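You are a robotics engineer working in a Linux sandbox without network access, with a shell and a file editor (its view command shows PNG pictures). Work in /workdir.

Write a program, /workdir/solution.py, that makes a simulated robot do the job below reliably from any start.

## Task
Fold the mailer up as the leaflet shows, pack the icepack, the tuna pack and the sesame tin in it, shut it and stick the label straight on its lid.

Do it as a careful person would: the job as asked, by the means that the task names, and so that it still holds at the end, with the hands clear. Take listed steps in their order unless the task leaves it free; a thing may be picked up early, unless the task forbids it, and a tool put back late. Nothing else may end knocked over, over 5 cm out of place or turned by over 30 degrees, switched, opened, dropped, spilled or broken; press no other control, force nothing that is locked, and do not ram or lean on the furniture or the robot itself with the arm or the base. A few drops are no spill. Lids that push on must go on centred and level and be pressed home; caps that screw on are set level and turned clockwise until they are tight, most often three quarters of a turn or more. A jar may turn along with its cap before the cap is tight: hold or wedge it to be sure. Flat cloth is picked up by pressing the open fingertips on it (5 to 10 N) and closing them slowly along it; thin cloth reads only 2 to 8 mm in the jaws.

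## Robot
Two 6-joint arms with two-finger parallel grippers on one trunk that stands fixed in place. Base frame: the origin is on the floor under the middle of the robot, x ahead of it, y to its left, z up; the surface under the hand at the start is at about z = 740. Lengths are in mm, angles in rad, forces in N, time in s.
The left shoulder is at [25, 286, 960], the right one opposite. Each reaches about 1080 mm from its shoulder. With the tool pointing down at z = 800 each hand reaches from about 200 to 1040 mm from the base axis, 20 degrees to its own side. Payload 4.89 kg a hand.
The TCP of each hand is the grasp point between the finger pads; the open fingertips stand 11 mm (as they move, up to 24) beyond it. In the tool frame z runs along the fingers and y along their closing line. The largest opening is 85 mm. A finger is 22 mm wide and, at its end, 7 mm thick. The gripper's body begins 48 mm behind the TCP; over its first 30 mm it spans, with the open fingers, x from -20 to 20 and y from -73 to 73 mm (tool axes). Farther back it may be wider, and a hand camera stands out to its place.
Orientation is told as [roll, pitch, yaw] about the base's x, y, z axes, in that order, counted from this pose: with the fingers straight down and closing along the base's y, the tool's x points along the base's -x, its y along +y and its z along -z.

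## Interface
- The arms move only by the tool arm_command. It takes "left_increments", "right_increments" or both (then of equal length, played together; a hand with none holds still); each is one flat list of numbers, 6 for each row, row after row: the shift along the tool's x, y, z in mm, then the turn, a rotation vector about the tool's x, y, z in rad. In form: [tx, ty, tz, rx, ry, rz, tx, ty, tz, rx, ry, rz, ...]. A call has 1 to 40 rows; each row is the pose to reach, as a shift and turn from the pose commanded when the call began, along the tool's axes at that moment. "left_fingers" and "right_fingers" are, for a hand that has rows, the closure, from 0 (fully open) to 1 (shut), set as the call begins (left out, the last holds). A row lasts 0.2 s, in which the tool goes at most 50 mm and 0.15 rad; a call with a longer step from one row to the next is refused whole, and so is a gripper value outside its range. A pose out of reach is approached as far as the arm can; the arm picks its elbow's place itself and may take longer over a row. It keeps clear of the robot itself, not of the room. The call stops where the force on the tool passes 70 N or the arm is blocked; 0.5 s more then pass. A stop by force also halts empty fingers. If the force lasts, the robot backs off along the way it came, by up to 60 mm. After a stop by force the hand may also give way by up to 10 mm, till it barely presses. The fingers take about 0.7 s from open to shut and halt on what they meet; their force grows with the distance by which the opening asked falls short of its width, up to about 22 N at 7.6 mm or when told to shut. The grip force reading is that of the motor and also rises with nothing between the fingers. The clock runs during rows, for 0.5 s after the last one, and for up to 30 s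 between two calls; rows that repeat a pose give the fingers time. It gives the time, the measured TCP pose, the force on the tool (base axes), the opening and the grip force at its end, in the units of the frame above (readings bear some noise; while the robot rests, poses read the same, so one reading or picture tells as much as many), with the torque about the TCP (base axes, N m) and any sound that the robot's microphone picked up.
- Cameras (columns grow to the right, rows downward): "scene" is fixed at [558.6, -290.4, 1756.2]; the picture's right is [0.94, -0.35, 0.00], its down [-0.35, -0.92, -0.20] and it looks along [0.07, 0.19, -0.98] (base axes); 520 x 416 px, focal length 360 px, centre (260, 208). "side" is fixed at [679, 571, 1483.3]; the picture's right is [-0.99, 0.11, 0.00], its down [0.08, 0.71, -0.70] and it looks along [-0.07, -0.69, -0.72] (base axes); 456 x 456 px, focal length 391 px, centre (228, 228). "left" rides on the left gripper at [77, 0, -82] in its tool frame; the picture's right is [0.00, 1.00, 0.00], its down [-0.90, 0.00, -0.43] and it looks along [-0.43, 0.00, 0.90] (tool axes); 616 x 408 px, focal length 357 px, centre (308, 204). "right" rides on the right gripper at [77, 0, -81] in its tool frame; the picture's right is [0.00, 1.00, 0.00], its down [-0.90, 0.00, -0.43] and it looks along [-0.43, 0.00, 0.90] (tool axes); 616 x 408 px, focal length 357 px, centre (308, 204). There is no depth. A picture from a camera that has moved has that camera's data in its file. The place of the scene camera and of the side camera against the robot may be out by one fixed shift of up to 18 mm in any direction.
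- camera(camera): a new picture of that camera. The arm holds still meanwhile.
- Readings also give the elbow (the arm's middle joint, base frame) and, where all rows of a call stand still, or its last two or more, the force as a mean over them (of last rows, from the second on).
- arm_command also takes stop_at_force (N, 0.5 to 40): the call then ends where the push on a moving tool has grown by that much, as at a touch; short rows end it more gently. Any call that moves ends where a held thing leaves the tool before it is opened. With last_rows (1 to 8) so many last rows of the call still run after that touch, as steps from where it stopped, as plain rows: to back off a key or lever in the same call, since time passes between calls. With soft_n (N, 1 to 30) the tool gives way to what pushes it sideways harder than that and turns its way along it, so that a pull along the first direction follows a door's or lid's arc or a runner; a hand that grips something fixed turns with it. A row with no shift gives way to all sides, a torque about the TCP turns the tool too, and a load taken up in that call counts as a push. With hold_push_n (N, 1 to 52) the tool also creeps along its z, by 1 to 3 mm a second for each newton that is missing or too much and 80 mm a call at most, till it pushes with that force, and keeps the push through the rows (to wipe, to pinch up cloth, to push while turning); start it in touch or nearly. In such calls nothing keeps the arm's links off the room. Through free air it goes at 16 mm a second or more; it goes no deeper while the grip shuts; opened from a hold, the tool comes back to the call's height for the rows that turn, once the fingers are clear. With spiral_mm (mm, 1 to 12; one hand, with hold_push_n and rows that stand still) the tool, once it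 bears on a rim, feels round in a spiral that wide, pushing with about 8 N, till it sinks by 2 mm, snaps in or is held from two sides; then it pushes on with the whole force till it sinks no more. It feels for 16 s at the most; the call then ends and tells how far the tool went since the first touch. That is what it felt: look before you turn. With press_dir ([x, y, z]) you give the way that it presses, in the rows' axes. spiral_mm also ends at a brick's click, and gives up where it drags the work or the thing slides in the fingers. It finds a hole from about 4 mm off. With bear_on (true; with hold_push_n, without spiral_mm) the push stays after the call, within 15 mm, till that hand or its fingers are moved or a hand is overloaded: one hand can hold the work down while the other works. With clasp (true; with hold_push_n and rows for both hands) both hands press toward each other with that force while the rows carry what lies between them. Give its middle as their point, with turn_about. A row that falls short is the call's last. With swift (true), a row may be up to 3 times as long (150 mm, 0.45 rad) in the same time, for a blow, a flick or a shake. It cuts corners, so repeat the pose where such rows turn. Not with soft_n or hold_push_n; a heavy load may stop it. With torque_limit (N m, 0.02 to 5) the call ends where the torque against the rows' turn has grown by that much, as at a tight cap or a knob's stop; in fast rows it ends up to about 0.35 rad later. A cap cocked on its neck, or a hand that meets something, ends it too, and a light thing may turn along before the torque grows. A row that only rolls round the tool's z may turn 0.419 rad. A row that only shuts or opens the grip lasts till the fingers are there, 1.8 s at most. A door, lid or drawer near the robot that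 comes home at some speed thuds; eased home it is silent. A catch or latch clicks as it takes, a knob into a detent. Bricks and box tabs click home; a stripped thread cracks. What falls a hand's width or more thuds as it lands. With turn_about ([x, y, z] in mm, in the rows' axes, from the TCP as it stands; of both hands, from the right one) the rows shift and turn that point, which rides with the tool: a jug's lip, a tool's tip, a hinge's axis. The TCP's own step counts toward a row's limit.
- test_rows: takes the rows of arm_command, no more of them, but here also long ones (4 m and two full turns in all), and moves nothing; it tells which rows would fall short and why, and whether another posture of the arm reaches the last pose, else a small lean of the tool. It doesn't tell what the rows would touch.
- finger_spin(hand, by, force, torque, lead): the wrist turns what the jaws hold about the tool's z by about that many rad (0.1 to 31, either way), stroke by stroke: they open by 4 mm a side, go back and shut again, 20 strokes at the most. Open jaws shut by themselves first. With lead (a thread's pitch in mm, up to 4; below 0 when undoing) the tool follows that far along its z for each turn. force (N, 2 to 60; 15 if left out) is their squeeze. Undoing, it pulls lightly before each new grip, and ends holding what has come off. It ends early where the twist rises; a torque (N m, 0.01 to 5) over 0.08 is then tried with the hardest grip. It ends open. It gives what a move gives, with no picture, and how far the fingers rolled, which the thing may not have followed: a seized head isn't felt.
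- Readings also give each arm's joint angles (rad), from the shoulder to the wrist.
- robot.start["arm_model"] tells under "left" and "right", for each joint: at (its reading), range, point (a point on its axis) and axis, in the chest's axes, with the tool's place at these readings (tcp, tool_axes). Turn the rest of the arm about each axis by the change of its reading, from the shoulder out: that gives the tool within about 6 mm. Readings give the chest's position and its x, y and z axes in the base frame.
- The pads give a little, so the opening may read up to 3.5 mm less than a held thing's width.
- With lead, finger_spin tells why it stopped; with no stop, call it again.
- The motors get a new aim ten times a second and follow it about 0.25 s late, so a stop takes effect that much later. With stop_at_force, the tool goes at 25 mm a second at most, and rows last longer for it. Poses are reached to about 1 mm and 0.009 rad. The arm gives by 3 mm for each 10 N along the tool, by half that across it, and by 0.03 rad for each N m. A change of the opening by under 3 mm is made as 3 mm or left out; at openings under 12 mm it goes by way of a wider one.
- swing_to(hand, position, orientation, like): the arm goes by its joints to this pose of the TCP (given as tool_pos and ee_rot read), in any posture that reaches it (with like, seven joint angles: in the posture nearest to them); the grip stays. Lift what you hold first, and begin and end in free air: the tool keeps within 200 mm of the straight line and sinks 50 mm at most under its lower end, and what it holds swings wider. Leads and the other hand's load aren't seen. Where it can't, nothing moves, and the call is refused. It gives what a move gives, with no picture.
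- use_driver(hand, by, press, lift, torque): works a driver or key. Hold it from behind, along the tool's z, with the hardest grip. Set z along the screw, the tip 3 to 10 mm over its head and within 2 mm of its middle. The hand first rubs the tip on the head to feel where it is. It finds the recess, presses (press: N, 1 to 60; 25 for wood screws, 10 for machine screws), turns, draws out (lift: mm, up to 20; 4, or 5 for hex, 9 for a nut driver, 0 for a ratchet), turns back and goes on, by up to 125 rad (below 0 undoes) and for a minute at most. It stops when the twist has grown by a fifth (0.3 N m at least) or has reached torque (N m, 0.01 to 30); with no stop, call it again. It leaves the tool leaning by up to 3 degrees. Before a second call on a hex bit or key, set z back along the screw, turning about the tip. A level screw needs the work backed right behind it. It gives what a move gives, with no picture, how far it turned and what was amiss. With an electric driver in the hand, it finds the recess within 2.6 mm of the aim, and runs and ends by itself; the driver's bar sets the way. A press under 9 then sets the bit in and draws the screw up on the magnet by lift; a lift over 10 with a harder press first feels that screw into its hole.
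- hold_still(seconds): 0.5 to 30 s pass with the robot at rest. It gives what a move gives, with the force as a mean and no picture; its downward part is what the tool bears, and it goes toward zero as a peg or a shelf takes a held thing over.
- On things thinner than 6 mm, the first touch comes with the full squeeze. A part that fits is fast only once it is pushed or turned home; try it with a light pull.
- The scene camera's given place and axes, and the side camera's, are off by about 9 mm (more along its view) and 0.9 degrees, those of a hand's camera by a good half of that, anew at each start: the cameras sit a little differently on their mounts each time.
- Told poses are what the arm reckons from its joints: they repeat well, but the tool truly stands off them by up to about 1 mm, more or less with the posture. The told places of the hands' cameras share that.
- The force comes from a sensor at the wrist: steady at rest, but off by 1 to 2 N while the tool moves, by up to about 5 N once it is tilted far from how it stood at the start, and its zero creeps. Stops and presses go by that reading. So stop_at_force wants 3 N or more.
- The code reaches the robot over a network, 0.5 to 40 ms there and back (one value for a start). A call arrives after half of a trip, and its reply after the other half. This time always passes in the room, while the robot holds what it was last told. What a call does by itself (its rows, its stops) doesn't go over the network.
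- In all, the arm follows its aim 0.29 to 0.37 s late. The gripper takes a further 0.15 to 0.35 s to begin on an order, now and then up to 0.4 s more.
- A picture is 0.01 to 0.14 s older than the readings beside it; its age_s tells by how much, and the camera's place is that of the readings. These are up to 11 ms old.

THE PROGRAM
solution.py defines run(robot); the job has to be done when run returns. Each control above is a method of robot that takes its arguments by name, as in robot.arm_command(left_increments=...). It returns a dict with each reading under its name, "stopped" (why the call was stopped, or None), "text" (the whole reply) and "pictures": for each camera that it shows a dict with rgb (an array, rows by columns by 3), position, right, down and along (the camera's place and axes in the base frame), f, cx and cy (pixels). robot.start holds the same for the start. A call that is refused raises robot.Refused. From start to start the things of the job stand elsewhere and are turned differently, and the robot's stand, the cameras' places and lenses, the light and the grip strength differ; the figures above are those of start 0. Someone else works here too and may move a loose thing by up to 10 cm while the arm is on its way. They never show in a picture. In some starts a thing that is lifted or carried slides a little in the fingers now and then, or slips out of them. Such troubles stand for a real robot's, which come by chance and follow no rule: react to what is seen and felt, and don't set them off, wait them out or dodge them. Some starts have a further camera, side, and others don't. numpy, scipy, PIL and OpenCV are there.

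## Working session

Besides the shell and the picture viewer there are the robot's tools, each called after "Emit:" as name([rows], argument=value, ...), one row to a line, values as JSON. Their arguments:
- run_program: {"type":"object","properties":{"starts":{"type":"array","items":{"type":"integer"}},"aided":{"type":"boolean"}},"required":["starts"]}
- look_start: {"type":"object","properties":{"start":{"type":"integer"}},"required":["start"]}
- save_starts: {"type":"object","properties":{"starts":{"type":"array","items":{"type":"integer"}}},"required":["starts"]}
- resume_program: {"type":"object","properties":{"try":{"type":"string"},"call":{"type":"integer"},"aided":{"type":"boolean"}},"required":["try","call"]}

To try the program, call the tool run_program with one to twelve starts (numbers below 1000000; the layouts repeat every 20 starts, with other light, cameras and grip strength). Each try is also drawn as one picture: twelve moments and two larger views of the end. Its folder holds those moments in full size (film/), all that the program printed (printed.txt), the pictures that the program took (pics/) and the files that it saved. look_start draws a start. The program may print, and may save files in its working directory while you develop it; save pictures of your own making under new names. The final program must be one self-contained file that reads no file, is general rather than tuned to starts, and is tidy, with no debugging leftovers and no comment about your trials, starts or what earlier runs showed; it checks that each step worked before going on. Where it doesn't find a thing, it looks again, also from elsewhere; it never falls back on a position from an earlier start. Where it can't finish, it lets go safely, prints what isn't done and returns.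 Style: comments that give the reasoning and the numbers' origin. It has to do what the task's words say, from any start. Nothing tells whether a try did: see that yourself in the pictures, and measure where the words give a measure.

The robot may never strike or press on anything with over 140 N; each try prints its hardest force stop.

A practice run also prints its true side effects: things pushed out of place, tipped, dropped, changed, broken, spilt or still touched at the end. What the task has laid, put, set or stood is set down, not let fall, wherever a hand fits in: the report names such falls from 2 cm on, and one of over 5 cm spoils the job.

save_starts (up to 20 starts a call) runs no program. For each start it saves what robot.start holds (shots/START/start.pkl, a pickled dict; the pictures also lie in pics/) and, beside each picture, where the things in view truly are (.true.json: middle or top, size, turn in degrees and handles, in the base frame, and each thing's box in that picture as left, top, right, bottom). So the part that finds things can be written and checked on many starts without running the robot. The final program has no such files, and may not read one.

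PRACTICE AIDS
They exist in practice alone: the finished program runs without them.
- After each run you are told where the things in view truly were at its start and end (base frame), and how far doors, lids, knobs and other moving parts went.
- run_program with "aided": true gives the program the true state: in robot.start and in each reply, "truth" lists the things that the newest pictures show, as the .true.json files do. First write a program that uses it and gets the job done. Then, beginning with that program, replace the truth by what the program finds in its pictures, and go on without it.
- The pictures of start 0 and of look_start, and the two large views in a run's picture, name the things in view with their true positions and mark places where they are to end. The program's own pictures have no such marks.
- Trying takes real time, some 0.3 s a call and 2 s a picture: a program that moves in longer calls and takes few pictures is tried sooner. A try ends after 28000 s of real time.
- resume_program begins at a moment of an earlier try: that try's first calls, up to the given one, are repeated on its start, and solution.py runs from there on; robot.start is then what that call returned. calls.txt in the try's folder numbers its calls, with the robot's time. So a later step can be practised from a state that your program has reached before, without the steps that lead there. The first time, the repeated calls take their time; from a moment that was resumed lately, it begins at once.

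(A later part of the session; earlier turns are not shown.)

```bash
cd /workdir && cat src/60_job*
```

```text
# ---------------------------------------------------------------- the job

class Crease(namedtuple("Crease", "hinge flat")):
    """A point on a level crease, and the direction in which its panel lies when flat."""

    def along(self, angle):
        return self.flat * cos(angle) + UP * sin(angle)

    def inward(self, angle):
        return UP * cos(angle) - self.flat * sin(angle)

    def point(self, angle, radius, outside=0.0, y=0.0):
        """On the panel at that angle, or that far outside of its middle plane."""
        return self.hinge + self.along(angle) * radius - self.inward(angle) * outside + EY * y

    def angle(self, point):
        return np.degrees(np.arctan2((point - self.hinge) @ UP, (point - self.hinge) @ self.flat))


BACK = Crease(vec(51.5, 0, 1.5), EX)
FRONT = Crease(vec(-51.5, 0, 1.5), -EX)
SIDE_TOP = Crease(vec(-8, -83, 72), -EY)
LID_HINGE = vec(51.5, 0, 71)
LID_TOP = 72.5
LABEL_Y = -20
LABEL_DIP, LABEL_BITE = 40, 7
LABEL_GRIP = pointing((cos(LABEL_DIP), 0, -sin(LABEL_DIP)), EY)
OTHER = {"left": "right", "right": "left"}


def with_lid(angle, pose):
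    """A pose given about the hinge of the upright lid, turned with the lid to that angle."""
    return shifted(swung(pose, np.zeros(3), -EY, angle), LID_HINGE)


def require(condition, complaint):
    if not condition:
        raise Setback(complaint)


class Job:
    """The steps, each of which begins and ends with both hands up where their cameras see the mailer.

    A crease yields from about 16 degrees on and then springs back by a third of the rest, so
    every panel is bent well past the angle at which it is to stay.
    """

    def __init__(self, robot):
        self.arms = Arms(robot)
        self.mailer = self.room = self.label = None
        self.goods, self.carrying, self.latched = {}, False, set()
        self.worker, self.holder = self.arms.hands["right"], self.arms.hands["left"]

    # ------------------------------------------------------------ looking

    def take_sides(self, side):
        """Make that side's hand the worker, and work in the mailer's frame."""
        self.worker, self.holder = self.arms.hands[side], self.arms.hands[OTHER[side]]
        self.arms.frame = Frame(self.mailer.place, 1 if side == "right" else -1)

    def lookout(self, hand):
        """Beside the mailer and above the upright lid, with all of it in the picture."""
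        return camera_at((-130, -210 if hand is self.worker else 210, 370), (40, 0, 50))

    def stand_by(self, *hands):
        hands = hands or (self.worker, self.holder)
        self.take_sides(self.worker.side)
        self.arms.move({hand: [self.lookout(hand)] for hand in hands}, {hand: 0 for hand in hands}, dwell=1)

    def look_over_table(self, x):
        """Four pictures from high up that cover the table within the arms' reach."""
        self.arms.frame = Frame(Place(0, 0, 0), 1)
        hands, views = self.arms.hands.values(), []
        for ys in ((420, -100), (180, -340)):
            self.arms.move({hand: [camera_at((x, y, 540), (x + 120, y, 0))] for hand, y in zip(hands, ys)},
                           {hand: 0 for hand in hands}, dwell=1)
            views += [hand.view() for hand in hands]
        return views

    def survey(self):
        """Find the blank, the goods, the label and the free room between them."""
        views = []
        for x in (480, 580):
            views += self.look_over_table(x)
            rough = search_mailer(views, Mailer(Place(630, 0, 0), {}), 300, 180)
            self.mailer, support = fit_mailer(views, search_mailer(views, rough, 24, 12))
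            self.goods = {good: find_good(views, good, TRAY_FLOOR + GOOD_HEIGHT) for good in GOODS}
            self.label = search_label(views, Place(700, 0, 0), 620)
            if support > 80 and all(self.goods.values()):
                break
        require(support > 80, "the blank was not found")
        self.room = Room(views, self.mailer, filter(None, self.goods.values()), self.label)

    def loose_creases(self, mailer, expected=()):
        """How far each bent crease may be from its angle; at rest, they shift as their neighbours are folded."""
        return {name: 8 if name in expected else 5 for name, angle in mailer.folds.items()
                if name not in self.latched and (angle or name in expected)}

    def locate(self, views, expected):
        """The mailer that suits the pictures best, and whether it truly suits them."""
        guess, free = self.mailer.folded(expected), [name for name in CREASES if name not in self.latched]
        best = np.inf, guess
        for search in (lambda: guess, lambda: search_folds(views, best[1], expected),
                       lambda: search_mailer(views, guess, 140, 36),
                       lambda: search_folds(views, search_mailer(views, self.mailer, 140, 36), expected),
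                       lambda: search_folds(views, best[1], free)):
            start = search()
            mailer, support = fit_mailer(views, start, self.loose_creases(start, expected))
            misfit = mismatch(views, mailer)
            if support > 40 and misfit < best[0]:
                best = misfit, mailer
            if best[0] < 0.008:
                break
        return best[1], best[0] < 0.03

    def look(self, expected=None, hands=None):
        """Update the mailer from the lookouts; expected holds the creases that were just worked on."""
        hands = hands or (self.worker, self.holder)
        for attempt in range(3):
            self.stand_by(*hands)
            views = [hand.view() for hand in hands] if attempt < 2 else self.look_over_table(480)
            mailer, seen = self.locate(views, expected or {})
            moved = mailer.place.distance(self.mailer.place)
            self.mailer = mailer
            self.take_sides(self.worker.side)
            if seen and moved < 40 and attempt < 2:
                return
        self.stand_by(*hands)
        self.mailer, seen = self.locate([hand.view() for hand in hands], expected or {})
        self.take_sides(self.worker.side)
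        require(seen, "the mailer doesn't look as it should")

    def check_unmoved(self):
        """Just before the holder lands: is the mailer still where it was seen?"""
        mailer, support = fit_mailer([self.worker.view()], self.mailer, self.loose_creases(self.mailer))
        require(support > 25 and mailer.place.distance(self.mailer.place) < 7, "the mailer has been moved")

    def calibrate(self):
        """Find how each camera sits on its mount, from the flat blank seen in three directions."""
        views = []
        for side in self.arms.hands:
            self.take_sides(side)
            self.stand_by()
            views.append(self.worker.view())
            aside = shifted(self.lookout(self.holder), vec(0, 130, 0))
            for fingers in (vec(0.3, 1, 0), vec(0.3, -1, 0)):
                self.arms.move({self.worker: [camera_at((0, -30, 330), (30, 0, 0), fingers)], self.holder: [aside]},
                               dwell=1)
                views.append(self.worker.view())
        mounts = {side: hand.mount for side, hand in self.arms.hands.items()}
        self.mailer, support = fit_mailer(views, self.mailer, mounts=mounts)
        self.take_sides(self.worker.side)
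        self.stand_by()
        require(support > 500, "the pictures of the blank don't agree")

    # ------------------------------------------------------------ holding and moving the mailer

    def hold_down(self, x, y, force=45):
        """The holder presses on the flat card there, leaning out of the worker's way."""
        poses = [touching((x, y, CARD + height), lean(0, 50)) for height in (45, 15, 7, 1)]
        self.holder.move(poses[0], gap=0)
        if self.worker.aim.position[2] > 250:
            self.check_unmoved()
        self.holder.move(*poses[1:], step=30)
        self.holder.push(force, -UP, dwell=8, bear_on=True)

    def lift_holder(self):
        # The arm is sprung by 0.3 mm for each newton, which has to be given back first.
        self.holder.shift(UP * 30, step=6)

    def pinch_front_wall(self, sweep=None):
        """The holder takes the front wall near its own end, and brings the mailer to where there is room."""
        holder, axes = self.holder, lean(0, 30, EY)
        pinch = tip_at((-51.5, 45, 48), axes, between_tips(3))
        holder.move(shifted(pinch, vec(-3, 25, 60)), gap=58)
        self.check_unmoved()
        holder.move(shifted(pinch, vec(-3, 10, 20)), pinch, step=15, dwell=1)
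        holder.grip(0, dwell=5)
        require(1.5 < holder.gap < 5, "the front wall isn't in the fingers")
        if sweep:
            start = self.mailer.place
            end, _ = self.room.best_place([mirrored(sweep, self.arms.frame.mirror)], start)
            if end != start:
                way = self.room.way(start, end, BOX_SWEEP)
                self.arms.move({hand: self.riding(hand.aim, way) for hand in (holder, self.worker)}, step=15, dwell=1)
                self.mailer = self.mailer._replace(place=end)
                self.take_sides(self.worker.side)

    def release_front_wall(self):
        self.holder.grip(30, dwell=2)
        self.holder.shift((0, 35, 60))

    def riding(self, pose, places):
        """The path of a pose that is fixed to the mailer while this goes through those places."""
        frame = self.arms.frame
        return [frame.from_base(Frame(place, frame.mirror).to_base(pose)) for place in places]

    def slide_blank(self, end):
        """Two fingertips press on the floor; rubber holds on card better than card does on wood."""
        start = self.mailer.place
        self.take_sides("left" if start.y + end.y > 0 else "right")
        self.stand_by()
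        axes = lean(0, 0, -EX if abs(wrap(start.yaw)) < 100 else EX)
        poses = [tip_at((0, 0, CARD + height), axes, between_tips(70)) for height in (150, 30, 8, 1)]
        self.worker.move(*poses, gap=70)
        self.worker.push(8, -UP, dwell=5)
        way = self.room.way(start, end, Sweep(BLANK, BLANK))
        self.worker.push(8, -UP, *self.riding(self.worker.aim, way), step=12, dwell=1)
        self.worker.shift(UP * 60, step=20)
        self.mailer = self.mailer._replace(place=end)
        self.take_sides(self.worker.side)

    def bring_blank_to_work(self):
        """Move the blank to where its walls and ears can be folded; returns the side to begin from."""
        ears = [EARS_SWEEP, mirrored(EARS_SWEEP, -1)]
        plans = {side: self.room.best_place([mirrored(BACK_WALL_SWEEP, mirror)] + ears, self.mailer.place)
                 for side, mirror in (("right", 1), ("left", -1))}
        side = max(plans, key=lambda name: plans[name][1])
        self.take_sides(side)
        for _ in range(5):
            self.look()
            if self.mailer.place.distance(plans[side][0]) < 16:
                return side
            self.slide_blank(plans[side][0])
        raise Setback("the blank didn't slide")

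    # ------------------------------------------------------------ folding

    def lift_by_edge(self, crease, y, radius, inward, camera, angle, push):
        """Lift a flat panel by the friction of one pad on its cut edge, so far that it stays ajar.

        The tool leans outward, so that the other finger clears the card. The fingertip drags on the
        table as it closes in; any higher, its rounded end would ride up over the edge.
        """
        worker, gap = self.worker, 46
        start = crease.point(0, radius, CARD / 2, y) - inward * 7
        axes = pointing(inward * sin(5) - UP * cos(5), camera)
        pad = pad_end(axes, gap, -inward)
        for _ in range(4):
            worker.move(*(tip_at(start + UP * z, axes, pad) for z in (110, 40, 6)), gap=gap, step=30, dwell=1)
            worker.move(tip_at(start - UP * 2, axes, pad), step=1.5, stop_at_force=3)
            worker.shift(inward * 7.5 - UP * 0.3, step=2)
            for _ in range(2):
                worker.push(push, inward, dwell=5)
            held = True
            angles = np.linspace(0, angle, 4)
            for low, high in zip(angles, angles[1:]):
                origin = worker.point(pad) - crease.along(low) * radius
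                path = [tip_at(origin + crease.along(a) * radius, axes, pad) for a in np.linspace(low, high, 5)[1:]]
                towards = turn(np.cross(crease.flat, UP), (low + high) / 2) @ inward
                worker.push(push, towards, *path, step=10)
                # With nothing to push against, the hand creeps on toward the crease.
                held = (worker.pose.position - path[-1].position) @ towards < 5
                if not held:
                    break
            worker.shift(crease.along(high) * 16, step=8, dwell=1)
            if held:
                return pad
        raise Setback("the edge slipped off the finger")

    def fold_back_wall(self):
        """Back wall, lid and tuck flap rise as one; the crease nearest to the floor takes the bend."""
        worker = self.worker
        self.hold_down(-10, 156)
        if self.mailer.folds.get("back", 0) < 9:
            # The wing's slanting rear edge is the nearest one behind the wall. With more than about
            # 6 N on it the lid's crease would buckle.
            self.lift_by_edge(BACK, -102, 155.5, unit((-0.945, 0.326, 0)), vec(0.326, 0.945, 0), 51, 5.5)
            worker.shift((30, -40, 10), gap=0)
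        else:
            worker.move(tip_at((150, -200, 200), lean(0, -20, vec(-1, 1, 0))))

        def axes(a):
            return lean(np.interp(a, (40, 90, 125, 150), (0, 15, 12, 0)), np.interp(a, (50, 110), (-50, -20)), EY)

        def under(a):
            return tip_at(BACK.point(a, 195, 14, np.interp(a, (40, 90), (-58, -50))), axes(a))

        def push(a, radius=195, y=-50):
            return touching(BACK.point(a, radius, CARD / 2, y), axes(a), BACK.inward(max(a, 90)))

        def on_wall(a):
            # From 137 degrees on, the wall's ears meet the side panels and the arm gives way by 8 mm.
            return shifted(push(a, 58, 20), -UP * np.interp(a, (137, 146), (0, 8)))

        worker.move(*(tip_at(point, axes(0)) for point in ((246, -105, 100), (246, -95, 13), (246, -58, 13))), step=25)
        worker.move(*map(under, range(12, 86, 6)), *map(push, range(90, 121, 6)), step=25, dwell=1)
        slide = [push(120, 150, -30), push(120, 80, 10), on_wall(120)]
        worker.move(*slide, step=20, dwell=1)
        worker.move(*map(on_wall, steps(124, 160, 3)), step=6)
        # The wall sinks on by some 4 degrees a second as its ears slide aside. From 156 it springs back
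        # to upright, and only then are its ears low enough for the side walls to close over them.
        for _ in range(10):
            reached = BACK.angle(worker.point(foremost(axes(150), BACK.inward(150))))
            if reached > 153.5:
                break
            worker.move(on_wall(160 if reached < 149 else 157), step=6)
        worker.move(*map(on_wall, range(154, 120, -6)), *reversed(slide), *map(push, range(120, 79, -8)),
                    push(80, y=-130), step=20)
        worker.move(tip_at((40, -190, 240), lean(0, -20, vec(-1, 1, 0))))
        self.lift_holder()

    def fold_front_wall(self):
        """Raise the wall while the floor is held right behind it, then bend it over from outside."""
        worker = self.worker
        if self.mailer.folds.get("front", 0) < 40:
            self.hold_down(0, 66)
            pad = self.lift_by_edge(FRONT, 30, 70.5, EX, -EY, 39, 12)

            def lift(a, radius=56, y=0):
                axes = lean(np.interp(a, (50, 85), (-30, -5)), 0, -EY)
                return tip_at(FRONT.point(a, radius, CARD / 2, y), axes, pad)

            # The outer finger goes under the wall, which rises between the two.
            below = [tip_at((x, 30, z), lift(0).axes, pad) for x, z in ((-135, 30), (-133, 5), (-112, 5))]
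            rise = [lift(a, np.interp(a, (10, 40), (60, 56)), np.interp(a, (30, 80), (30, 0))) for a in steps(10, 108, 7)]
            worker.move(*below, *rise, *map(lift, steps(101, 52, 7)), lift(52, 100), step=12, dwell=1)
            self.lift_holder()
        self.hold_down(10, 156)

        def over(a, ahead=0.0):
            axes = lean(np.interp(a, (60, 100, 150), (-45, -30, -25)), 0, -EY)
            give = vec(ahead, 0, -np.interp(a, (137, 146), (0, 8)))
            return touching(FRONT.point(a, 57, CARD / 2, 20) + give, axes, FRONT.inward(max(a, 70)))

        worker.move(shifted(over(35), vec(-40, 0, 40)), shifted(over(35), -EX * 25), over(35), gap=0, dwell=1)
        ahead = 0.0
        for low, high in ((35, 136), (136, 141), (141, 146), (146, 150), (150, 154)):
            worker.move(*(over(a, ahead) for a in steps(low, high, 5)[1:]), step=8, dwell=2)
            # The sprung arm would shove the blank along; give way to that push.
            ahead += 0.2 * (worker.force[0] + 2) - 0.8 * (high > 140)
        worker.move(*map(over, range(148, 70, -6)), step=10, dwell=1)
        worker.shift((-30, 0, 60))
        self.lift_holder()

    def fold_ears(self):
        """Push the two ears on the worker's side round until they nearly lie on their walls."""
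        worker = self.worker
        self.hold_down(0, 156, 35)
        for sign, wall in ((1, "back"), (-1, "front")):
            def push(a):
                radius, height, slant = (np.interp(a, (60, 100), ends) for ends in ((42, 34), (22, 15), (-60, -55)))
                along, outside = vec(-sign * sin(a), -cos(a), 0), vec(sign * cos(a), -sin(a), 0)
                axes = lean(sign * np.interp(a, (0, 90, 160), (25, 0, -10)), slant)
                contact = foremost(axes, -outside)
                pose = tip_at(vec(sign * 52.5, -85, 0) + along * radius + outside * CARD / 2, axes, contact)
                return shifted(pose, UP * (height - pose.position[2] - 22 * axes[2, 2]))

            start = min(self.mailer.folds.get(f"{worker.side} {wall} ear", 0), -15) - 25
            behind = push(start)
            worker.move(shifted(behind, vec(-0.4 * behind.position[0], -90, 70)), shifted(behind, vec(0, -45, 10)),
                        behind, gap=0)
            worker.move(*map(push, steps(start + 10, 162, 10)), step=12, dwell=3)
            worker.move(*map(push, steps(152, 70, 10)), step=12, dwell=1)
            worker.shift((0, -50, 30))
        if all(self.mailer.folds.get(f"{self.holder.side} {ear}", 0) > 60 for ear in ("front ear", "back ear")):
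            self.right_back_wall()
        self.lift_holder()

    def right_back_wall(self):
        """Folding its ears has opened the back wall by a few degrees; a push on the tuck flap restores it."""
        def push(a):
            return touching(BACK.point(a, 205, CARD / 2, -35), lean(12, -20), -EX)

        self.worker.move(shifted(push(68), vec(-90, -150, 40)), shifted(push(68), vec(0, -80, 50)),
                         *map(push, range(68, 105, 6)), dwell=1)
        self.worker.move(*map(push, range(98, 79, -6)), step=15)
        self.worker.shift((0, -130, 30))

    def raise_side_wall(self, inner_finger):
        """Lift the flat side panel with one finger, and carry its inner wall over the top."""
        worker, holder, level = self.worker, self.holder, self.holder.aim
        outer = Crease(vec(SIDE_TOP.hinge[0], -88.5, 1.5), -EY)

        def rolled(a):
            # About the floor's far edge, which lifts the side panel enough for a finger to go under.
            return swung(level, vec(0, 88.5, 0), -EX, a)

        def low(y, z):
            return tip_at((outer.hinge[0], y, z), lean(0, -50))

        def under(a, gap=0):
            axes = lean(np.interp(a, (30, 80), (0, -8)), np.interp(a, (25, 70), (-50, -15)))
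            return tip_at(outer.point(a, 122, 14 if gap else 8), axes, pad_end(axes, gap, EY))

        worker.move(low(-275, 60), gap=0)
        self.arms.move({holder: [rolled(4), rolled(8)], worker: [low(-260, 30), low(-255, 10)]}, step=12, dwell=1)
        worker.move(low(-212, 10), step=15)
        angles = range(10, 65, 6)
        self.arms.move({worker: [under(a) for a in angles],
                        holder: [rolled(np.interp(a, (10, 40), (8, 0))) for a in angles]}, step=15, dwell=1)
        # The fingers open while the inner one keeps the panel up; the other comes to stand outside of the wall.
        worker.move(under(64), under(64, FULL_GAP), gap=FULL_GAP, step=30, dwell=2)
        worker.move(*(under(a, FULL_GAP) for a in (72, 81, 90)),
                    *(inner_finger(SIDE_TOP.point(a, 53, np.interp(a, (100, 170), (14, 2))), FULL_GAP, -15)
                      for a in range(100, 191, 10)), step=20, dwell=1)

    def fold_side_wall(self):
        """Raise the outer wall, roll the inner one over the ears, and push its tab into the slot."""
        worker, x = self.worker, SIDE_TOP.hinge[0]

        def inner_finger(point, gap, slant):
            axes = lean(-8, slant)
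            return tip_at(point, axes, pad_end(axes, gap, EY))

        def close_in(point, slant):
            # The outer finger stays against the upright outer wall.
            gap = (point[1] + 90.5) / cos(slant)
            worker.move(inner_finger(point, gap, slant), gap=gap, step=4, dwell=1)

        self.pinch_front_wall(SIDE_WALL_SWEEP)
        if self.mailer.folds.get(f"{worker.side} outer", 0) < 12:
            self.raise_side_wall(inner_finger)
        else:
            # A wall that has sprung open again is curled. The outer finger goes under it and pushes it up.
            worker.move(*(inner_finger((x, y, z), FULL_GAP, -50) for y, z in ((-170, 140), (-150, 80), (-100, 85))),
                        inner_finger((x, -33, 105), FULL_GAP, -45), gap=FULL_GAP, step=20, dwell=1)
            for z, slant in ((85, -35), (65, -22)):
                close_in(vec(x, -33, z), slant)
        for a, radius in ((205, 54), (220, 55), (235, 55), (250, 54), (262, 54)):
            close_in(SIDE_TOP.point(a, radius, CARD / 2) + (0, 1.5, -1), np.interp(a, (190, 250), (-15, 0)))
        self.arms.clicked = False
        for _ in range(2):
            worker.move(inner_finger((x, -80, 18), 10, 0), gap=0, dwell=4)
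            require(7 < worker.gap < 17, "the side wall isn't in the fingers")
            # The pads drag the inner wall down as they slip; the tab goes home at 30 to 45 N.
            worker.shift(-UP * 28, step=3.5, dwell=2)
            worker.move(worker.pose, step=5)
            if self.arms.clicked:
                break
            worker.grip(16, dwell=2)
            worker.move(inner_finger((x, -77, 20), 16, 0), step=4)
        worker.grip(30, dwell=3)
        require(self.arms.clicked, "the side wall's tab didn't click home")
        worker.move(tip_at((x, -84, 95), lean(-8, 0)))
        seat = [touching((0, -84, z), lean(-5, 0)) for z in (84, 76, 73, 70, 67)]
        worker.move(seat[0], gap=0, dwell=3)
        worker.move(*seat[1:], step=3, dwell=2)
        worker.shift(UP * 30, step=10)
        self.release_front_wall()

    def bend_lid_back(self):
        """The upright lid would be in the gripper's way; bent to 75 degrees it stays at about 35."""
        def push(a, away=CARD / 2):
            axes, face = lean(np.interp(a, (-75, 0), (-10, -35)), -15, -EY), turn(-EY, a)
            return touching(LID_HINGE + face @ (-away, -20, 88), axes, face @ EX)

        self.pinch_front_wall(PACKING_SWEEP)
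        self.worker.move(shifted(push(0, 25), vec(-20, -60, 0)), push(0, 25), gap=0)
        self.worker.move(*map(push, steps(0, -75, 7.5)), step=15, dwell=1)
        self.worker.move(*map(push, steps(-67.5, -15, 7.5)), step=15, dwell=1)
        self.worker.shift((-30, -60, 20))
        self.release_front_wall()
```

```bash
cd /workdir && cat src/70_job2*; ls dev; cat dev/build; cat dev/tail* dev/truth*
```

```text
    # ------------------------------------------------------------ packing

    def pick_up(self, good, off_centre, slant):
        """Take the good across its width, by the top 7 mm of its sides."""
        worker = self.worker
        for _ in range(3):
            known = self.goods[good]
            self.arms.frame = Frame(known._replace(yaw=0), -1)
            worker.move(camera_at((0, -10, 270), (0, 0, 20), EY), gap=good.width + 16, dwell=1)
            self.goods[good] = place = find_good([worker.view()], good, TRAY_FLOOR + GOOD_HEIGHT)
            require(place, f"the {good.name} isn't where it was")
            if place.distance(known, 0) < 30:
                break
        # Of the two ways round, the one that keeps the wrist's last joint well within its range.
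        yaw = 0 if good.length == good.width else wrap(place.yaw + 45, 180) + 45
        self.arms.frame = Frame(place._replace(yaw=yaw), -1)
        axes, tips = lean(0, -slant, -EY), between_tips(good.width)

        def grasp(z):
            return tip_at((0, -off_centre, z), axes, tips)

        worker.move(grasp(125), grasp(32), dwell=1)
        # The fingertips feel for what the good lies on: the tray, or the table.
        worker.move(grasp(-1), step=3, stop_at_force=3)
        ground = worker.point(foremost(axes, -UP, worker.gap, EX))[2]
        require(ground < 11, f"a finger landed on top of the {good.name}")
        worker.move(grasp(np.clip(ground + 10, 9, 13)), step=4, dwell=1)
        worker.grip(good.width - 8)
        self.carrying = True
        worker.move(grasp(30), grasp(125), step=25)

    def check_grip(self, good):
        self.carrying = abs(self.worker.gap - good.width) < 5
        require(self.carrying, f"the {good.name} isn't in the fingers")

    def pack(self, good):
        """Stack the good in the middle of the mailer; side by side the three leave no room for fingers."""
        worker, layer = self.worker, GOODS.index(good)
        require(self.goods[good], f"the {good.name} was not found")
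        # The knuckles meet the walls with the fingertips still 35 mm up. So the lowest good is held
        # near one end, with the other end hanging down to the floor.
        off_centre, slant = (38, 17) if layer == 0 else (0, 0)
        self.pinch_front_wall()
        self.pick_up(good, off_centre, slant)
        self.take_sides(worker.side)

        def over(x, y, z):
            return tip_at((x, y, z), lean(0, 0, -EY), between_tips(good.width))

        # Round the lid's wing, which juts out to 139 mm, and in from the side.
        x, y, _ = worker.aim.position
        round_wing = [shifted(worker.aim, EY * min(-250 - y, 0))] * bool(x > 0) + [over(-20, min(y, -250), 125)]
        for path in ([worker.aim], round_wing, [over(-5, -off_centre, 125)],
                     [over(0, -off_centre, 110), over(0, -off_centre, 56)]):
            worker.move(*path, step=25, dwell=1)
            self.check_grip(good)
        worker.move(over(0, -off_centre, (33, 28, 42)[layer]), step=2, stop_at_force=3)
        worker.shift(UP * (1 if layer else 3), dwell=1)
        worker.grip(good.width + 4, dwell=3)
        self.carrying = False
        worker.move(over(0, -off_centre, 90), over(-10, -off_centre, 170), step=20)
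        self.release_front_wall()

    def is_packed(self, good):
        """Look into the mailer, and if the good isn't there, find out where it is."""
        def inside(place):
            return bool(place) and all(abs(self.mailer.place.from_base(place.origin)[:2]) < (45, 75))

        self.worker.move(camera_at((-10, -20, 330), (0, 0, 20), EY), dwell=1)
        place = find_good([self.worker.view()], good, CARD + GOOD_HEIGHT * (GOODS.index(good) + 1))
        self.stand_by()
        if not inside(place):
            self.goods[good] = place = find_good(self.look_over_table(520), good, TRAY_FLOOR + GOOD_HEIGHT)
            self.look()
        return inside(place)

    # ------------------------------------------------------------ shutting

    @property
    def lid_angle(self):
        """Counted from upright, toward shut."""
        return self.mailer.folds["back"] + self.mailer.folds["lid"] - 90

    def fold_tuck_flap(self):
        """Pinch the flap from its side and turn it to 122 degrees; it then stays at about 60."""
        worker, lid, start = self.worker, self.lid_angle, self.mailer.folds.get("tuck", 0)

        def pinch(a, back=0):
            axes = lean(0, -45, -EY)
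            pose = tip_at(vec(0, -42, 135) - axes[:, 2] * back, axes, between_tips(3))
            # Taking the lid back with the last of the turn leaves the gripper room over the walls.
            return with_lid(lid - np.interp(a, (66, 122), (0, 22)), swung(pose, UP * 100, -EY, a))

        self.pinch_front_wall()
        worker.move(shifted(pinch(start, 70), vec(-25, -30, 0)), pinch(start, 70), gap=45)
        worker.move(pinch(start), step=20, dwell=1)
        worker.grip(0)
        require(1.5 < worker.gap < 5, "the tuck flap isn't in the fingers")
        worker.move(*map(pinch, steps(start, 122, 7)), dwell=2)
        worker.move(*map(pinch, steps(115, 66, 7)), dwell=1)
        worker.grip(30, dwell=2)
        worker.move(pinch(66, 70))
        self.release_front_wall()

    def fold_wing(self):
        """Turn the wing as far as a pinch can, then squeeze it against the lid; it then stays square."""
        worker, lid, hinge = self.worker, self.lid_angle, vec(0, -79, 0)
        start, axes = self.mailer.folds.get(f"{worker.side} wing", 0), lean(0, -70, -UP)

        def pinch(a, back=0):
            steep = lean(0, -62, -UP)
            pose = tip_at(hinge + (0, -32, 52) - steep[:, 2] * back, steep, between_tips(3))
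            return with_lid(lid, swung(pose, hinge, -UP, a))

        def push(a, gap=55, away=0):
            # The front finger pushes, and the other one comes to lie behind the lid.
            along, inward = vec(-sin(a), -cos(a), 0), vec(-cos(a), sin(a), 0)
            contact = foremost(axes, inward, gap, -EX)
            point = hinge + along * 47 - inward * CARD / 2 - EY * away + UP * (58 + contact[0] * axes[2, 0])
            return with_lid(lid, tip_at(point, axes, contact))

        self.pinch_front_wall(WING_SWEEP)
        worker.move(tip_at((40, -215, 210), lean(15, -42, vec(-1, -0.7, 0))), gap=45)
        if start < 45:
            worker.move(pinch(start, 60))
            worker.move(pinch(start), step=20, dwell=1)
            worker.grip(0)
            require(1.5 < worker.gap < 5, "the wing isn't in the fingers")
            worker.move(*map(pinch, steps(start, 120, 7.5)), dwell=2)
            worker.move(*map(pinch, steps(113, 64, 7)), dwell=1)
            worker.grip(30, dwell=2)
            worker.move(pinch(64, 65))
        worker.move(pinch(30, 75), push(50, away=50), gap=55)
        worker.move(*map(push, range(50, 131, 10)), step=12)
        for a, gap in ((145, 43), (157, 31), (164, 20)):
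            worker.move(push(a, gap), gap=gap, step=5, dwell=1)
        squeeze = tip_at(hinge + (-4.5, 48, 62), axes, between_tips(12) - EX * 9)
        worker.move(with_lid(lid, squeeze), gap=12, step=3, dwell=3)
        worker.move(push(150, 35), gap=35, step=5, dwell=1)
        worker.move(*map(push, (130, 115, 100, 85)), push(85, away=70), gap=55, step=15)
        worker.move(tip_at((20, -230, 170), lean(0, -45)))
        self.release_front_wall()

    def hold_side_wall(self):
        """The holder presses on the outer half of its side wall's top, which the lid leaves free."""
        axes, tips = lean(0, 25, EY), between_tips(64) - EX * 4.5
        poses = [tip_at((-5, y, z), axes, tips) for y, z in ((110, 124), (90, 82), (90, 73.5))]
        self.holder.move(poses[0], gap=64)
        self.check_unmoved()
        self.holder.move(poses[1], dwell=1)
        self.holder.move(poses[2], step=4)
        self.holder.push(38, -UP, dwell=8, bear_on=True)

    def shut_lid(self):
        """Bring the lid down, with its flap bent in far enough to pass behind the front wall."""
        worker, start = self.worker, min(self.lid_angle, 60)

        def on_lid(a, radius):
            return LID_HINGE + turn(-EY, a) @ (CARD / 2, 0, radius)

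        def from_behind(a, away=CARD / 2):
            axes, face = turn(EY, max(14 - a, 0)) @ lean(0, np.interp(a, (-35, 60), (-58, -30))), turn(-EY, a)
            return touching(LID_HINGE + face @ (away, -35, 76), axes, -face[:, 0])

        def rear_finger(a, slant, gap=FULL_GAP, radius=82):
            axes, point = lean(slant, 0, -EY), on_lid(a, radius)
            rearward = axes[:, 1] * np.sign(axes[0, 1])
            # While the lid is steeper than the finger, it is the lid's end that touches the pad.
            point += rearward * max((on_lid(a, 101.5) - point) @ rearward, 0)
            return tip_at(point, axes, pad_end(axes, gap, EX))

        def astride(a, tuck, down_lid, down_flap):
            # One fingertip on the lid and one on the flap, that far from the crease between them.
            rear = on_lid(a, 100 - down_lid)
            front = LID_HINGE + turn(-EY, a) @ (UP * 100 + turn(-EY, tuck) @ (CARD / 2, 0, down_flap))
            gap, slope = np.linalg.norm(rear - front), np.degrees(np.arctan2(*(rear - front)[::-2]))
            return tip_at((rear + front) / 2, lean(-slope, 0, -EY), between_tips(gap)), gap

        self.hold_side_wall()
        behind = from_behind(start, 14)
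        worker.move(tip_at((60, -220, 190), lean(25, -60)), shifted(behind, vec(15, -80, 40)), behind, gap=0)
        # Pushed to 70 degrees the lid stays at about 35, where the fingers can come down astride it.
        worker.move(*map(from_behind, steps(start, 70, 7)), step=15, dwell=1)
        worker.move(*map(from_behind, steps(63, 25, 8)), from_behind(25, 30), step=15, dwell=1)
        worker.move(shifted(rear_finger(30, 10), UP * 45), gap=FULL_GAP)
        worker.move(*(rear_finger(a, 12) for a in (30, 37, 43)), step=15, dwell=1)
        for slant, gap, radius in ((12, 72, 78), (10, 62, 74)):
            worker.move(rear_finger(43, slant, gap, radius), gap=gap, step=4, dwell=1)
        for bend in ((85, 28, 44), (103, 32, 42), (118, 35, 40)):
            pose, gap = astride(43, *bend)
            worker.move(pose, gap=gap, step=5, dwell=1)
        worker.move(*(astride(a, 118, 35, 40)[0] for a in (47, 51, 55)), astride(61, 112, 35, 38)[0], step=5, dwell=1)
        # The flap's end is now behind the front wall, and the front finger lets it go.
        for a, slant, gap, radius in ((62, -5, 60, 66), (63, 3, FULL_GAP, 68)):
            worker.move(rear_finger(a, slant, gap, radius), gap=gap, step=5, dwell=1)
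        worker.move(*(rear_finger(a, 3, radius=70) for a in range(66, 91, 4)), step=6, dwell=1)
        for _ in range(3):
            if worker.force[2] < 12:
                worker.shift(-UP * 2, dwell=2)
        worker.shift(UP * 60, step=8)
        self.lift_holder()

    # ------------------------------------------------------------ labelling

    def look_at_label(self):
        """Aim the frame at the label on its feeder, as seen from right above it."""
        worker = self.worker
        for attempt in range(4):
            known = self.label
            self.arms.frame = Frame(known._replace(yaw=0), 1)
            worker.move(camera_at((0, -5, 310), (0, -35, FEEDER_HEIGHT), -EY), gap=0, dwell=1)
            views = [worker.view()]
            rough = search_label(views, known._replace(yaw=0), 130)
            middle, axes, support = fit_label(views, rough.to_base(UP * (FEEDER_HEIGHT + 2)), rough.axes,
                                              (10, 10, 1, 1, 3, 8))
            self.label = Place(*middle[:2], np.degrees(np.arctan2(-axes[0, 1], axes[1, 1])))
            if support < 0.5:
                self.label = search_label(self.look_over_table(480 + 40 * attempt), Place(700, 0, 0), 620)
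            elif self.label.distance(known, 0) < 30:
                self.arms.frame = Frame(self.label, 1)
                return
        raise Setback("the label was not found")

    def peel_label(self):
        """Pinch the edge that juts out of the feeder, and lift the label off."""
        worker, gap = self.worker, 16
        edge = vec(LABEL_BITE - 23, 0, FEEDER_HEIGHT)

        def lower_finger(x, z, opening=gap):
            return tip_at(edge + (x, 0, z), LABEL_GRIP, pad_end(LABEL_GRIP, opening, -UP))

        self.look_at_label()
        worker.move(shifted(lower_finger(-25, -6), vec(-20, 0, 70)), lower_finger(-25, -6), gap=gap, dwell=2)
        worker.move(lower_finger(0, -6), lower_finger(-1, 2), step=5, dwell=1)
        worker.move(lower_finger(1, 7, 0), gap=0, step=3, dwell=4)
        worker.move(lower_finger(0, 18, 0), lower_finger(-15, 45, 0), lower_finger(-15, 90, 0), step=8)

    def stick_label(self):
        """Lay the label down from its far edge on, and hold it there while the fingers draw out."""
        worker, holder, free = self.worker, self.holder, 46 - LABEL_BITE
        self.peel_label()
        self.take_sides(worker.side)
        # The label droops 2 degrees more than the fingers dip.
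        touch = vec(23 - free * cos(LABEL_DIP + 2), LABEL_Y, LID_TOP - 1 + free * sin(LABEL_DIP + 2))
        laid = vec(LABEL_BITE - 21.5, LABEL_Y, LID_TOP + 6)
        worker.move(tip_at(touch + (0, -150, 70), LABEL_GRIP), dwell=1)
        self.look(hands=[holder])
        self.arms.move({worker: [tip_at(touch + UP * 40, LABEL_GRIP)],
                        holder: [camera_at((90, 20, 330), (0, LABEL_Y, 125), -EY)]}, dwell=2)
        view = holder.view()
        self.mailer, _ = fit_mailer([view], self.mailer)
        self.take_sides(worker.side)
        slip = self.label_slip(view)

        def held(point, on_tool=SHUT_TIP):
            position, axes = tip_at(point, LABEL_GRIP, on_tool)
            return Pose(position - axes @ slip.axes.T @ slip.position, axes @ slip.axes.T)

        worker.move(held(touch + UP * 40), held(touch + UP * 6), dwell=2)
        worker.move(held(touch), held((touch + laid) / 2 - EX * 2), held(laid), step=3, dwell=2)
        holder.move(*(touching((x, LABEL_Y, LID_TOP + z), lean(25, 0, EY)) for x, z in ((30, 68), (13, 11), (13, 1))),
                    step=20)
        holder.push(7, -UP, dwell=8, bear_on=True)
        worker.move(held(laid + UP * 2, pad_end(LABEL_GRIP, 12, -UP)), gap=12, step=3, dwell=3)
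        worker.shift((-20, 0, 4), step=2, dwell=1)
        worker.move(shifted(worker.aim, vec(-30, -100, 60)), self.lookout(worker))
        self.lift_holder()
        self.press_label()

    def label_slip(self, view):
        """How the label is shifted and turned from its planned place in the fingers, in tool axes."""
        position, tool = self.worker.measured
        middle, axes = SHUT_TIP + UP * (23 - LABEL_BITE), np.column_stack([UP, EX, EY])
        seen, seen_axes, support = fit_label([view], position + tool @ middle, tool @ axes, (4, 4, 1, 1, 3, 5))
        require(support > 0.4, "the label isn't in the fingers")
        long_side = seen_axes[:, 1] @ tool
        spin = turn(EY, np.degrees(np.arctan2(-long_side[2], long_side[0])))
        return Pose((seen - position) @ tool * (1, 0, 1) - spin @ middle, spin)

    def press_label(self):
        """Dab the label down all over; wiping would drag the mailer along. 4 mm of give make about 6 N."""
        spots = [(x, LABEL_Y + y * (-1) ** i) for i, x in enumerate((17, 6, -6, -17)) for y in (-34, -11, 11, 34)]
        self.holder.move(*(touching((x, y, LID_TOP + z), lean(0, 0, EY)) for x, y in spots for z in (7, -4, -4, -4, 7, 7)))
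        self.holder.shift(UP * 60)

    def is_labelled(self):
        self.worker.move(camera_at((-30, LABEL_Y, 300), (0, LABEL_Y, LID_TOP)), dwell=1)
        place = self.mailer.place
        goal = place.to_base((0, LABEL_Y, LID_TOP))
        middle, axes, support = fit_label([self.worker.view()], goal, place.axes, (10, 10, 1, 1, 1, 8))
        self.stand_by()
        return support > 0.5 and np.linalg.norm(middle - goal) < 12 and abs(axes[:, 1] @ place.axes[:, 0]) < sin(5)

    # ------------------------------------------------------------ the order of work

    def back_off(self):
        """Set down what is carried, let go, and draw both hands up and away."""
        for hand in (self.worker, self.holder):
            with suppress(Setback):
                hand.move(hand.pose)
                if self.carrying and hand is self.worker:
                    hand.shift(UP * (9 - hand.point()[2]), step=3, stop_at_force=3)
                if hand.point()[2] < 250:
                    hand.grip(hand.gap + 12, dwell=3)
                    hand.shift(UP * 25 - hand.aim.axes[:, 2] * 50, step=15)
                    hand.shift(UP * max(250 - hand.point()[2], 0))
        self.carrying = False

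    def achieve(self, side, action, folds, slack=0, also=None, check=None, attempts=3):
        """Do a step, with that side's hand as the worker, until the cameras show its effect."""
        trouble = "it didn't stay"
        for _ in range(attempts):
            self.take_sides(side)
            try:
                action()
            except Setback as setback:
                trouble = setback
                self.back_off()
            self.take_sides(side)
            self.look({**folds, **(also or {})})
            bent = all(abs(self.mailer.folds[name] - angle) < slack for name, angle in folds.items())
            if bent and (not check or check()):
                return
        raise Setback(trouble)

    def fold_up(self):
        first = self.bring_blank_to_work()
        # Overbending a wall splays its ears, which meet the flat side panels.
        self.achieve(first, self.fold_back_wall, {"back": 93}, 9, also={"left back ear": -28, "right back ear": -28})
        self.achieve(first, self.fold_front_wall, {"front": 85}, 12, also={"left front ear": -11, "right front ear": -11})
        for side in (first, OTHER[first]):
            self.achieve(side, self.fold_ears, {f"{side} front ear": 85, f"{side} back ear": 85}, 18)
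        for side in ("right", "left"):
            self.achieve(side, self.fold_side_wall, {f"{side} {part}": 90 for part in ("outer", "top", "inner")}, 15)
            # A latched side holds itself and both long walls square, more surely than a camera can tell.
            held = ["front", "back"] + [f"{side} {part}" for part in ("front ear", "back ear", "outer", "top", "inner")]
            self.mailer = self.mailer.folded(dict.fromkeys(held, 90))
            self.latched.update(held)

    def pack_all(self):
        self.achieve("left", self.bend_lid_back, {"lid": -34}, 12)
        for good in GOODS:
            self.achieve("left", partial(self.pack, good), {}, check=partial(self.is_packed, good), attempts=6)

    def shut(self):
        self.achieve("left", self.fold_tuck_flap, {"tuck": 62}, 15)
        for side in ("left", "right"):
            self.achieve(side, self.fold_wing, {f"{side} wing": 92}, 12)
        self.achieve("right", self.shut_lid, {"lid": 91, "tuck": 88}, 8)

    def label_lid(self):
        self.achieve("right", self.stick_label, {}, check=self.is_labelled)


def run(robot):
    job = Job(robot)
    stages = {"finding the things": job.survey, "measuring the blank": job.calibrate, "folding": job.fold_up,
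              "packing": job.pack_all, "shutting": job.shut, "labelling": job.label_lid}
    for index, stage in enumerate(stages.values()):
        try:
            stage()
        except (Setback, robot.Refused) as trouble:
            job.back_off()
            print(f"Stopped: {trouble}. Not done: {', '.join(list(stages)[index:])}.")
            return
    print("The mailer is folded, packed, shut and labelled.")
__pycache__
build
e1.py
e10.py
e11.py
e12.py
e13.py
e14.py
e15.py
e2.py
e3.py
e4.py
e5.py
e6.py
e7.py
e8.py
e9.py
ed.py
fake.py
g.py
kin.py
last
lib0.py
lib1.py
lib2.py
lib3.py
map_swept.py
mk
mont.py
off.py
ortho.py
ortho_all.py
rec.py
s1.py
s2.py
s3.py
s4.py
s5.py
s6.py
s7.py
sim.py
t5.py
t6.py
t7.py
tail.py
v1.py
v2.py
v3.py
v4.py
v5.py
x1.py
x2.py
x3.py
#!/bin/bash
# build [truth|dev|final] [extra file]
cd /workdir
case $1 in
 final) cat src/*.py > solution.py;;
 truth) (cat src/*.py dev/tail.py; echo "TRUST_TRUTH = True"; [ -n "$2" ] && cat $2) > solution.py;;
 *) (cat src/*.py dev/tail.py; echo "TRUST_TRUTH = False"; [ -n "$2" ] && cat $2) > solution.py;;
esac
python3 -c "import runpy; runpy.run_path('solution.py'); print('loads')"


# ================================================================ development only
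import sys, pickle, traceback, time
np.set_printoptions(suppress=True, linewidth=200, precision=1)
TRUE_NAME = {"front": "front wall", "back": "back wall", "lid": "lid", "tuck": "tuck flap"}
for _s in ("left", "right"):
    for _m, _n in (("front ear", "front ear"), ("back ear", "back ear"), ("outer", "outer wall"), ("top", "wall top"), ("inner", "inner wall"), ("wing", "lid wing")):
        TRUE_NAME[f"{_s} {_m}"] = f"{_s} {_n}"
def short(n): return n if " " not in n else "".join(w[0] for w in n.split())
class Dev:
    T, calls, records, job, clock = {}, 0, [], None, 0
class Spy:
    def __init__(s, robot): s.r, s.start, s.Refused = robot, robot.start, robot.Refused; s.note(robot.start)
    def note(s, r):
        for t in r.get("truth", []):
            old = Dev.T.get(t["name"])
            if old and t["name"] in ("mailer", "icepack", "tuna pack", "sesame tin", "label", "goods tray", "label feeder") and np.linalg.norm(np.subtract(old["centre"], t["centre"])) > 12:
                print("      moved:", t["name"], old["centre"], old["yaw"], "->", t["centre"], t["yaw"], "tilt", t["tilt"])
            Dev.T[t["name"]] = t
        Dev.clock = r.get("clock", Dev.clock)
        return r
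    def camera(s, camera):
        Dev.calls += 1; r = s.note(s.r.camera(camera=camera)); r["pictures"][camera]["call"] = Dev.calls; return r
    def arm_command(s, **a):
        Dev.calls += 1; r = s.note(s.r.arm_command(**a)); f = sys._getframe()
        while not isinstance(f.f_locals.get("self"), Job) and f.f_code.co_name != "DEV_RUN": f = f.f_back
        o = f"   {Dev.calls} {f.f_code.co_name}:{f.f_lineno} t{r['clock']:.0f}"; j = Dev.job; keep, j.arms.readings = j.arms.readings, r
        for h in j.arms.hands.values():
            if h.side + "_increments" in a: o += f" |{h.side[0]} {h.point().round().astype(int)} F{h.force.round().astype(int)} g{h.gap:.1f}"
        j.arms.readings = keep
        now = {t["name"]: t for t in r.get("truth", [])}
        for n, tn in TRUE_NAME.items():
            v = now.get("mailer " + tn, {}).get("now")
            if v is not None and abs(v - Dev.shown.get(n, 0)) > 2: o += f" {short(n)}={v:.0f}"; Dev.shown[n] = v
        if r["stopped"]: o += " STOP " + r["stopped"][:70]
        if r.get("heard"): o += f" HEARD {r['heard']}"
        print(re.sub(r"(?<=\S) +", " ", o).replace("[ ", "[")); return r
Dev.shown = {}
def true_mailer():
    if "mailer" not in Dev.T: return None
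    t = Dev.T["mailer"]
    return Mailer(Place(*t["centre"][:2], wrap(t["yaw"] + 90)), {n: Dev.T["mailer " + tn]["now"] for n, tn in TRUE_NAME.items() if "mailer " + tn in Dev.T})
_View = View.__init__
def _init(s, camera, picture, mount): _View(s, camera, picture, mount); s.call = picture.get("call")
View.__init__ = _init
def plain(m): return m and (tuple(m.place), dict(m.folds), tuple(m.tilt))
def record(kind, views, **k):
    Dev.records.append(dict(kind=kind, views=[(v.call, v.camera, v.mount.copy()) for v in views], truth=dict(Dev.T), **k))
def compare(m):
    t = true_mailer()
    if not t: return f"{np.array(m.place)} " + " ".join(f"{short(n)}={a:.0f}" for n, a in m.folds.items())
    return f"{np.array(m.place)} err{np.subtract(m.place, t.place)} " + " ".join(f"{short(n)}={m.folds.get(n, 0):.0f}({a:.0f})" for n, a in t.folds.items() if abs(m.folds.get(n, 0) - a) > 4)
_locate = Job.locate
def locate(s, views, expected):
    record("locate", views, before=plain(s.mailer), expected=expected); t0 = time.time()
    m, seen = _locate(s, views, expected)
    print(f"  look@{views[0].call} seen={seen} misfit={mismatch(views, m):.4f} {time.time() - t0:.1f}s", compare(m))
    if TRUST_TRUTH:
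        t = true_mailer()
        if m.place.distance(t.place) > 3.5: m = m._replace(place=t.place)
        m = m._replace(folds={n: t.folds.get(n, a) if abs(t.folds.get(n, a) - a) > 4 else a for n, a in m.folds.items()}); seen = True
    return m, seen
Job.locate = locate
_fit = fit_mailer
def fit_mailer(views, guess, loose=None, mounts=None):
    m, n = _fit(views, guess, loose, mounts); who = sys._getframe(1).f_code.co_name
    if who not in ("locate", "<lambda>"):
        record(who, views, before=plain(guess)); print(f"  {who}@{views[0].call} support={n}", compare(m) if who != "check_unmoved" else f"moved {m.place.distance(guess.place):.1f}", mounts or "")
    return m, n
_good = find_good
def find_good(views, good, top):
    p = _good(views, good, top); t = Dev.T.get(good.name); record("good", views, good=good.name, top=top)
    print(f"  {good.name}@{views[0].call}", p and np.array(p), t and (t["centre"], wrap(t["yaw"], 180), t["tilt"])); return p
_label = fit_label
def fit_label(views, middle, axes, spread):
    m, a, n = _label(views, middle, axes, spread); t = Dev.T.get("label"); record("label", views, middle=middle, axes=axes, spread=spread)
    print(f"  label@{views[0].call} {m} shift{(m - middle) @ axes} yaw {np.degrees(np.arctan2(-a[0, 1], a[1, 1])):.1f} support {n:.2f}", t and (t["centre"], t["yaw"] + 90, t["tilt"])); return m, a, n
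_achieve = Job.achieve
def achieve(s, side, action, *a, **k):
    print("==", getattr(action, "__name__", None) or action.args[0].name, side, "call", Dev.calls, "t", Dev.clock); _achieve(s, side, action, *a, **k)
Job.achieve = achieve
def _setback(s, *a): Exception.__init__(s, *a); print("  !! SETBACK", *a)
Setback.__init__ = _setback
_job = Job.__init__
def _jinit(s, robot): Dev.job = s; _job(s, robot)
Job.__init__ = _jinit
_best = Room.best_place
def best_place(s, sweeps, now):
    p, m = _best(s, sweeps, now); print("  best place", np.array(p), round(m, 1), "edge", s.edge); return p, m
Room.best_place = best_place
_run = run
def run(robot):
    keep, sys.stdout = sys.stdout, open("log.txt", "w")
    try: (DEV_RUN or _run)(Spy(robot))
    except Exception: traceback.print_exc(file=sys.stdout)
    finally:
        sys.stdout.close(); sys.stdout = keep; pickle.dump(Dev.records, open("records.pkl", "wb"))
        lines = open("log.txt").read().split("\n"); print("\n".join([l for l in lines if "SETBACK" in l][:6] + lines[-2:-1])[:900])
DEV_RUN = None
def resumed(robot, side, mounts=None, place=None, folds=None):
    j = Job(robot)
    for c in ("scene",): robot.camera(c)
    t = true_mailer(); j.mailer = Mailer(Place(*place) if place else t.place, {n: a for n, a in {**t.folds, **(folds or {})}.items() if abs(a) > 5})
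    for h, m in (mounts or {}).items(): j.arms.hands[h].mount[:] = m
    j.goods = {g: Place(*Dev.T[g.name]["centre"][:2], Dev.T[g.name]["yaw"]) if g.name in Dev.T else None for g in GOODS}
    if "label" in Dev.T: j.label = Place(*Dev.T["label"]["centre"][:2], Dev.T["label"]["yaw"] + 90)
    class Still:
        def best_place(s, sweeps, now): return now, 0
    j.room = Still(); j.take_sides(side)
    for h in j.arms.hands.values(): h.loaded = np.linalg.norm(h.force) > 6
    return j
def tell(*names): print("    >>", {n: Dev.T["mailer " + TRUE_NAME[n]]["now"] for n in names})cat: 'dev/truth*': No such file or directory
```

```bash
cd /workdir && cat tmp/plan.py; cat dev/rec.py; cat dev/last; cat tmp/ik.py; ls runs | tail -20
```

```text
import os
def surveys():
    for d in sorted(glob.glob('runs/051*'))+['runs/046_start43']:
        R=records(os.path.basename(d)); r=[x for x in R if x['kind']=='survey'][0]; k=int(d.split('start')[1])%20
        T={t['name']:t for f in glob.glob(f'shots/{k}/pics/*.true.json') for t in json.load(open(f))['things']}
        yield k,views(r),T
"""Offline replay of recorded looks."""
import sys,glob,json,pickle,time
exec(''.join(open(f).read() for f in sorted(glob.glob('/workdir/src/*.py'))))
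np.set_printoptions(suppress=True,linewidth=200,precision=1)
TRUE_NAME = {"front": "front wall", "back": "back wall", "lid": "lid", "tuck": "tuck flap"}
for _s in ("left", "right"):
    for _m, _n in (("front ear", "front ear"), ("back ear", "back ear"), ("outer", "outer wall"), ("top", "wall top"), ("inner", "inner wall"), ("wing", "lid wing")):
        TRUE_NAME[f"{_s} {_m}"] = f"{_s} {_n}"
def short(n): return n if " " not in n else "".join(w[0] for w in n.split())
def rundir(r): return glob.glob(f'/workdir/runs/{r}*')[0]
def records(r): return [dict(x,run=rundir(r)) for x in pickle.load(open(rundir(r)+'/records.pkl','rb'))]
def load(d,call,cam,mount):
    fs=sorted((f for f in glob.glob(f'{d}/pics/*.png') if '/000_' not in f),key=lambda f:int(f.split('/')[-1].split('_')[0]))
    L=[l.split() for l in open(d+'/calls.txt') if l[0].isdigit()]; cams=[int(l[0]) for l in L if l[-1]=='camera'][-len(fs):]
    mine={v[0] for x in pickle.load(open(d+'/records.pkl','rb')) for v in x['views']}; allc=[int(l[0]) for l in L if l[-1]=='camera']
    off=max(o for o in range(0,int(L[-1][0])) if all(c+o in allc for c in mine)) if 'survey@' not in open(d+'/log.txt').read() else 0
    f=fs[cams.index(call+off)][:-4]; assert f.endswith(cam); p=json.load(open(f+'.json')); p['rgb']=cv2.imread(f+'.png')[...,::-1]
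    return View(cam,p,mount.copy())
def views(rec): return [load(rec['run'],*v) for v in rec['views']]
def mk(t): return Mailer(Place(*t[0]),t[1],t[2])
def true(rec):
    T=rec['truth']; t=T['mailer']
    return Mailer(Place(*t["centre"][:2], wrap(t["yaw"] + 90)), {n: T["mailer " + tn]["now"] for n, tn in TRUE_NAME.items() if "mailer " + tn in T})
def cmp(m,t): return f"err{np.subtract(m.place, t.place)} " + " ".join(f"{short(n)}={m.folds.get(n, 0):.0f}({a:.0f})" for n, a in t.folds.items() if abs(m.folds.get(n, 0) - a) > 3)
def overlay(v,m,marks=True):
    im=np.uint8(v.rgb[...,::-1]).copy()
    if m is None: return im
    fr=m.frames(); mask=v.silhouette(fr)
    if marks:
        im[v.card>cv2.dilate(mask,square(3))]=(255,0,255); im[(v.warm&cv2.erode(mask,square(3)))>0]=(0,255,0)
    for n,(a,s) in fr.items():
        c=np.array([(x,y,CARD/2) for x,y in PANELS[n].outline])@a.T+s; cv2.polylines(im,[np.int32(v.project(c)*16)],True,(0,255,255),1,cv2.LINE_AA,4)
    return im
def sheet(ims,cols=2,out='/workdir/tmp/o.png',scale=1):
    ims=list(ims)+[np.zeros_like(ims[0])]*(-len(ims)%cols)
    cv2.imwrite(out,cv2.resize(np.vstack([np.hstack(ims[i:i+cols]) for i in range(0,len(ims),cols)]),None,fx=scale,fy=scale,interpolation=cv2.INTER_AREA))
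class J(Job):
    def __init__(s,m): s.mailer=m
exec(sys.stdin.read())
#!/bin/bash
cd /workdir; d=$(ls -d runs/* | tail -1); cut -c1-${1:-170} $d/log.txt
import sys,pickle,numpy as np; sys.path.insert(0,'/workdir/dev')
from kin import Arm,rod
np.set_printoptions(suppress=True,linewidth=200,precision=0)
marks,tr=pickle.load(open('tmp/trace.pkl','rb')); marks.append(('end','',len(tr)))
st=pickle.load(open('shots/3/start.pkl','rb')); A={h:Arm(st,h) for h in('left','right')}
for c in eval(sys.argv[1]):
    M=rod(np.array([0,0,1.]),np.radians(c[2])); print(c)
    for (n,s,a),(_,_,e) in zip(marks,marks[1:]):
        if n in('pack','stick_label'): continue
        q={h:A[h].q0.copy() for h in A}; first=None; worst=0; last={h:None for h in A}; xm=(999,); dq=0
        for i,f in enumerate(tr[a:e]):
            for h,((p,R),g) in f.items():
                if last[h] is not None and np.allclose(last[h][0],p) and np.allclose(last[h][1],R): continue
                last[h]=p,R; o=q[h]
                q[h],er=A[h].ik(M@(p-(550,0,0))+(c[0],c[1],0),M@R,q[h],30 if i==0 else 8); worst=max(worst,er)
                if i: dq=max(dq,abs(q[h]-o).max())
                if er>1 and not first: first=f'{h[0]} row {i}/{e-a} tcp{p-(550,0,740)} z{R[:,2].round(2).tolist()} q{np.degrees(q[h])}'
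                P=A[h].fk(q[h])[2]
                for w in P[3:5]:
                    if w[2]<930 and w[0]<xm[0]: xm=(w[0],w)
        if worst>1 or xm[0]<190 or dq>0.45: print(f'   {n[:12]}/{s[0]} e{worst:.0f} dq{dq:.2f}',first or '',xm[-1] if xm[0]<190 else '',flush=True)
042_start38
042_start43
043_start43
044_start43
045_start43
046_start43
047_start43
048_start43
049_start43
050_start43
051_start100
051_start102
051_start104
051_start106
051_start108
051_start112
051_start114
051_start115
051_start117
051_start119
```

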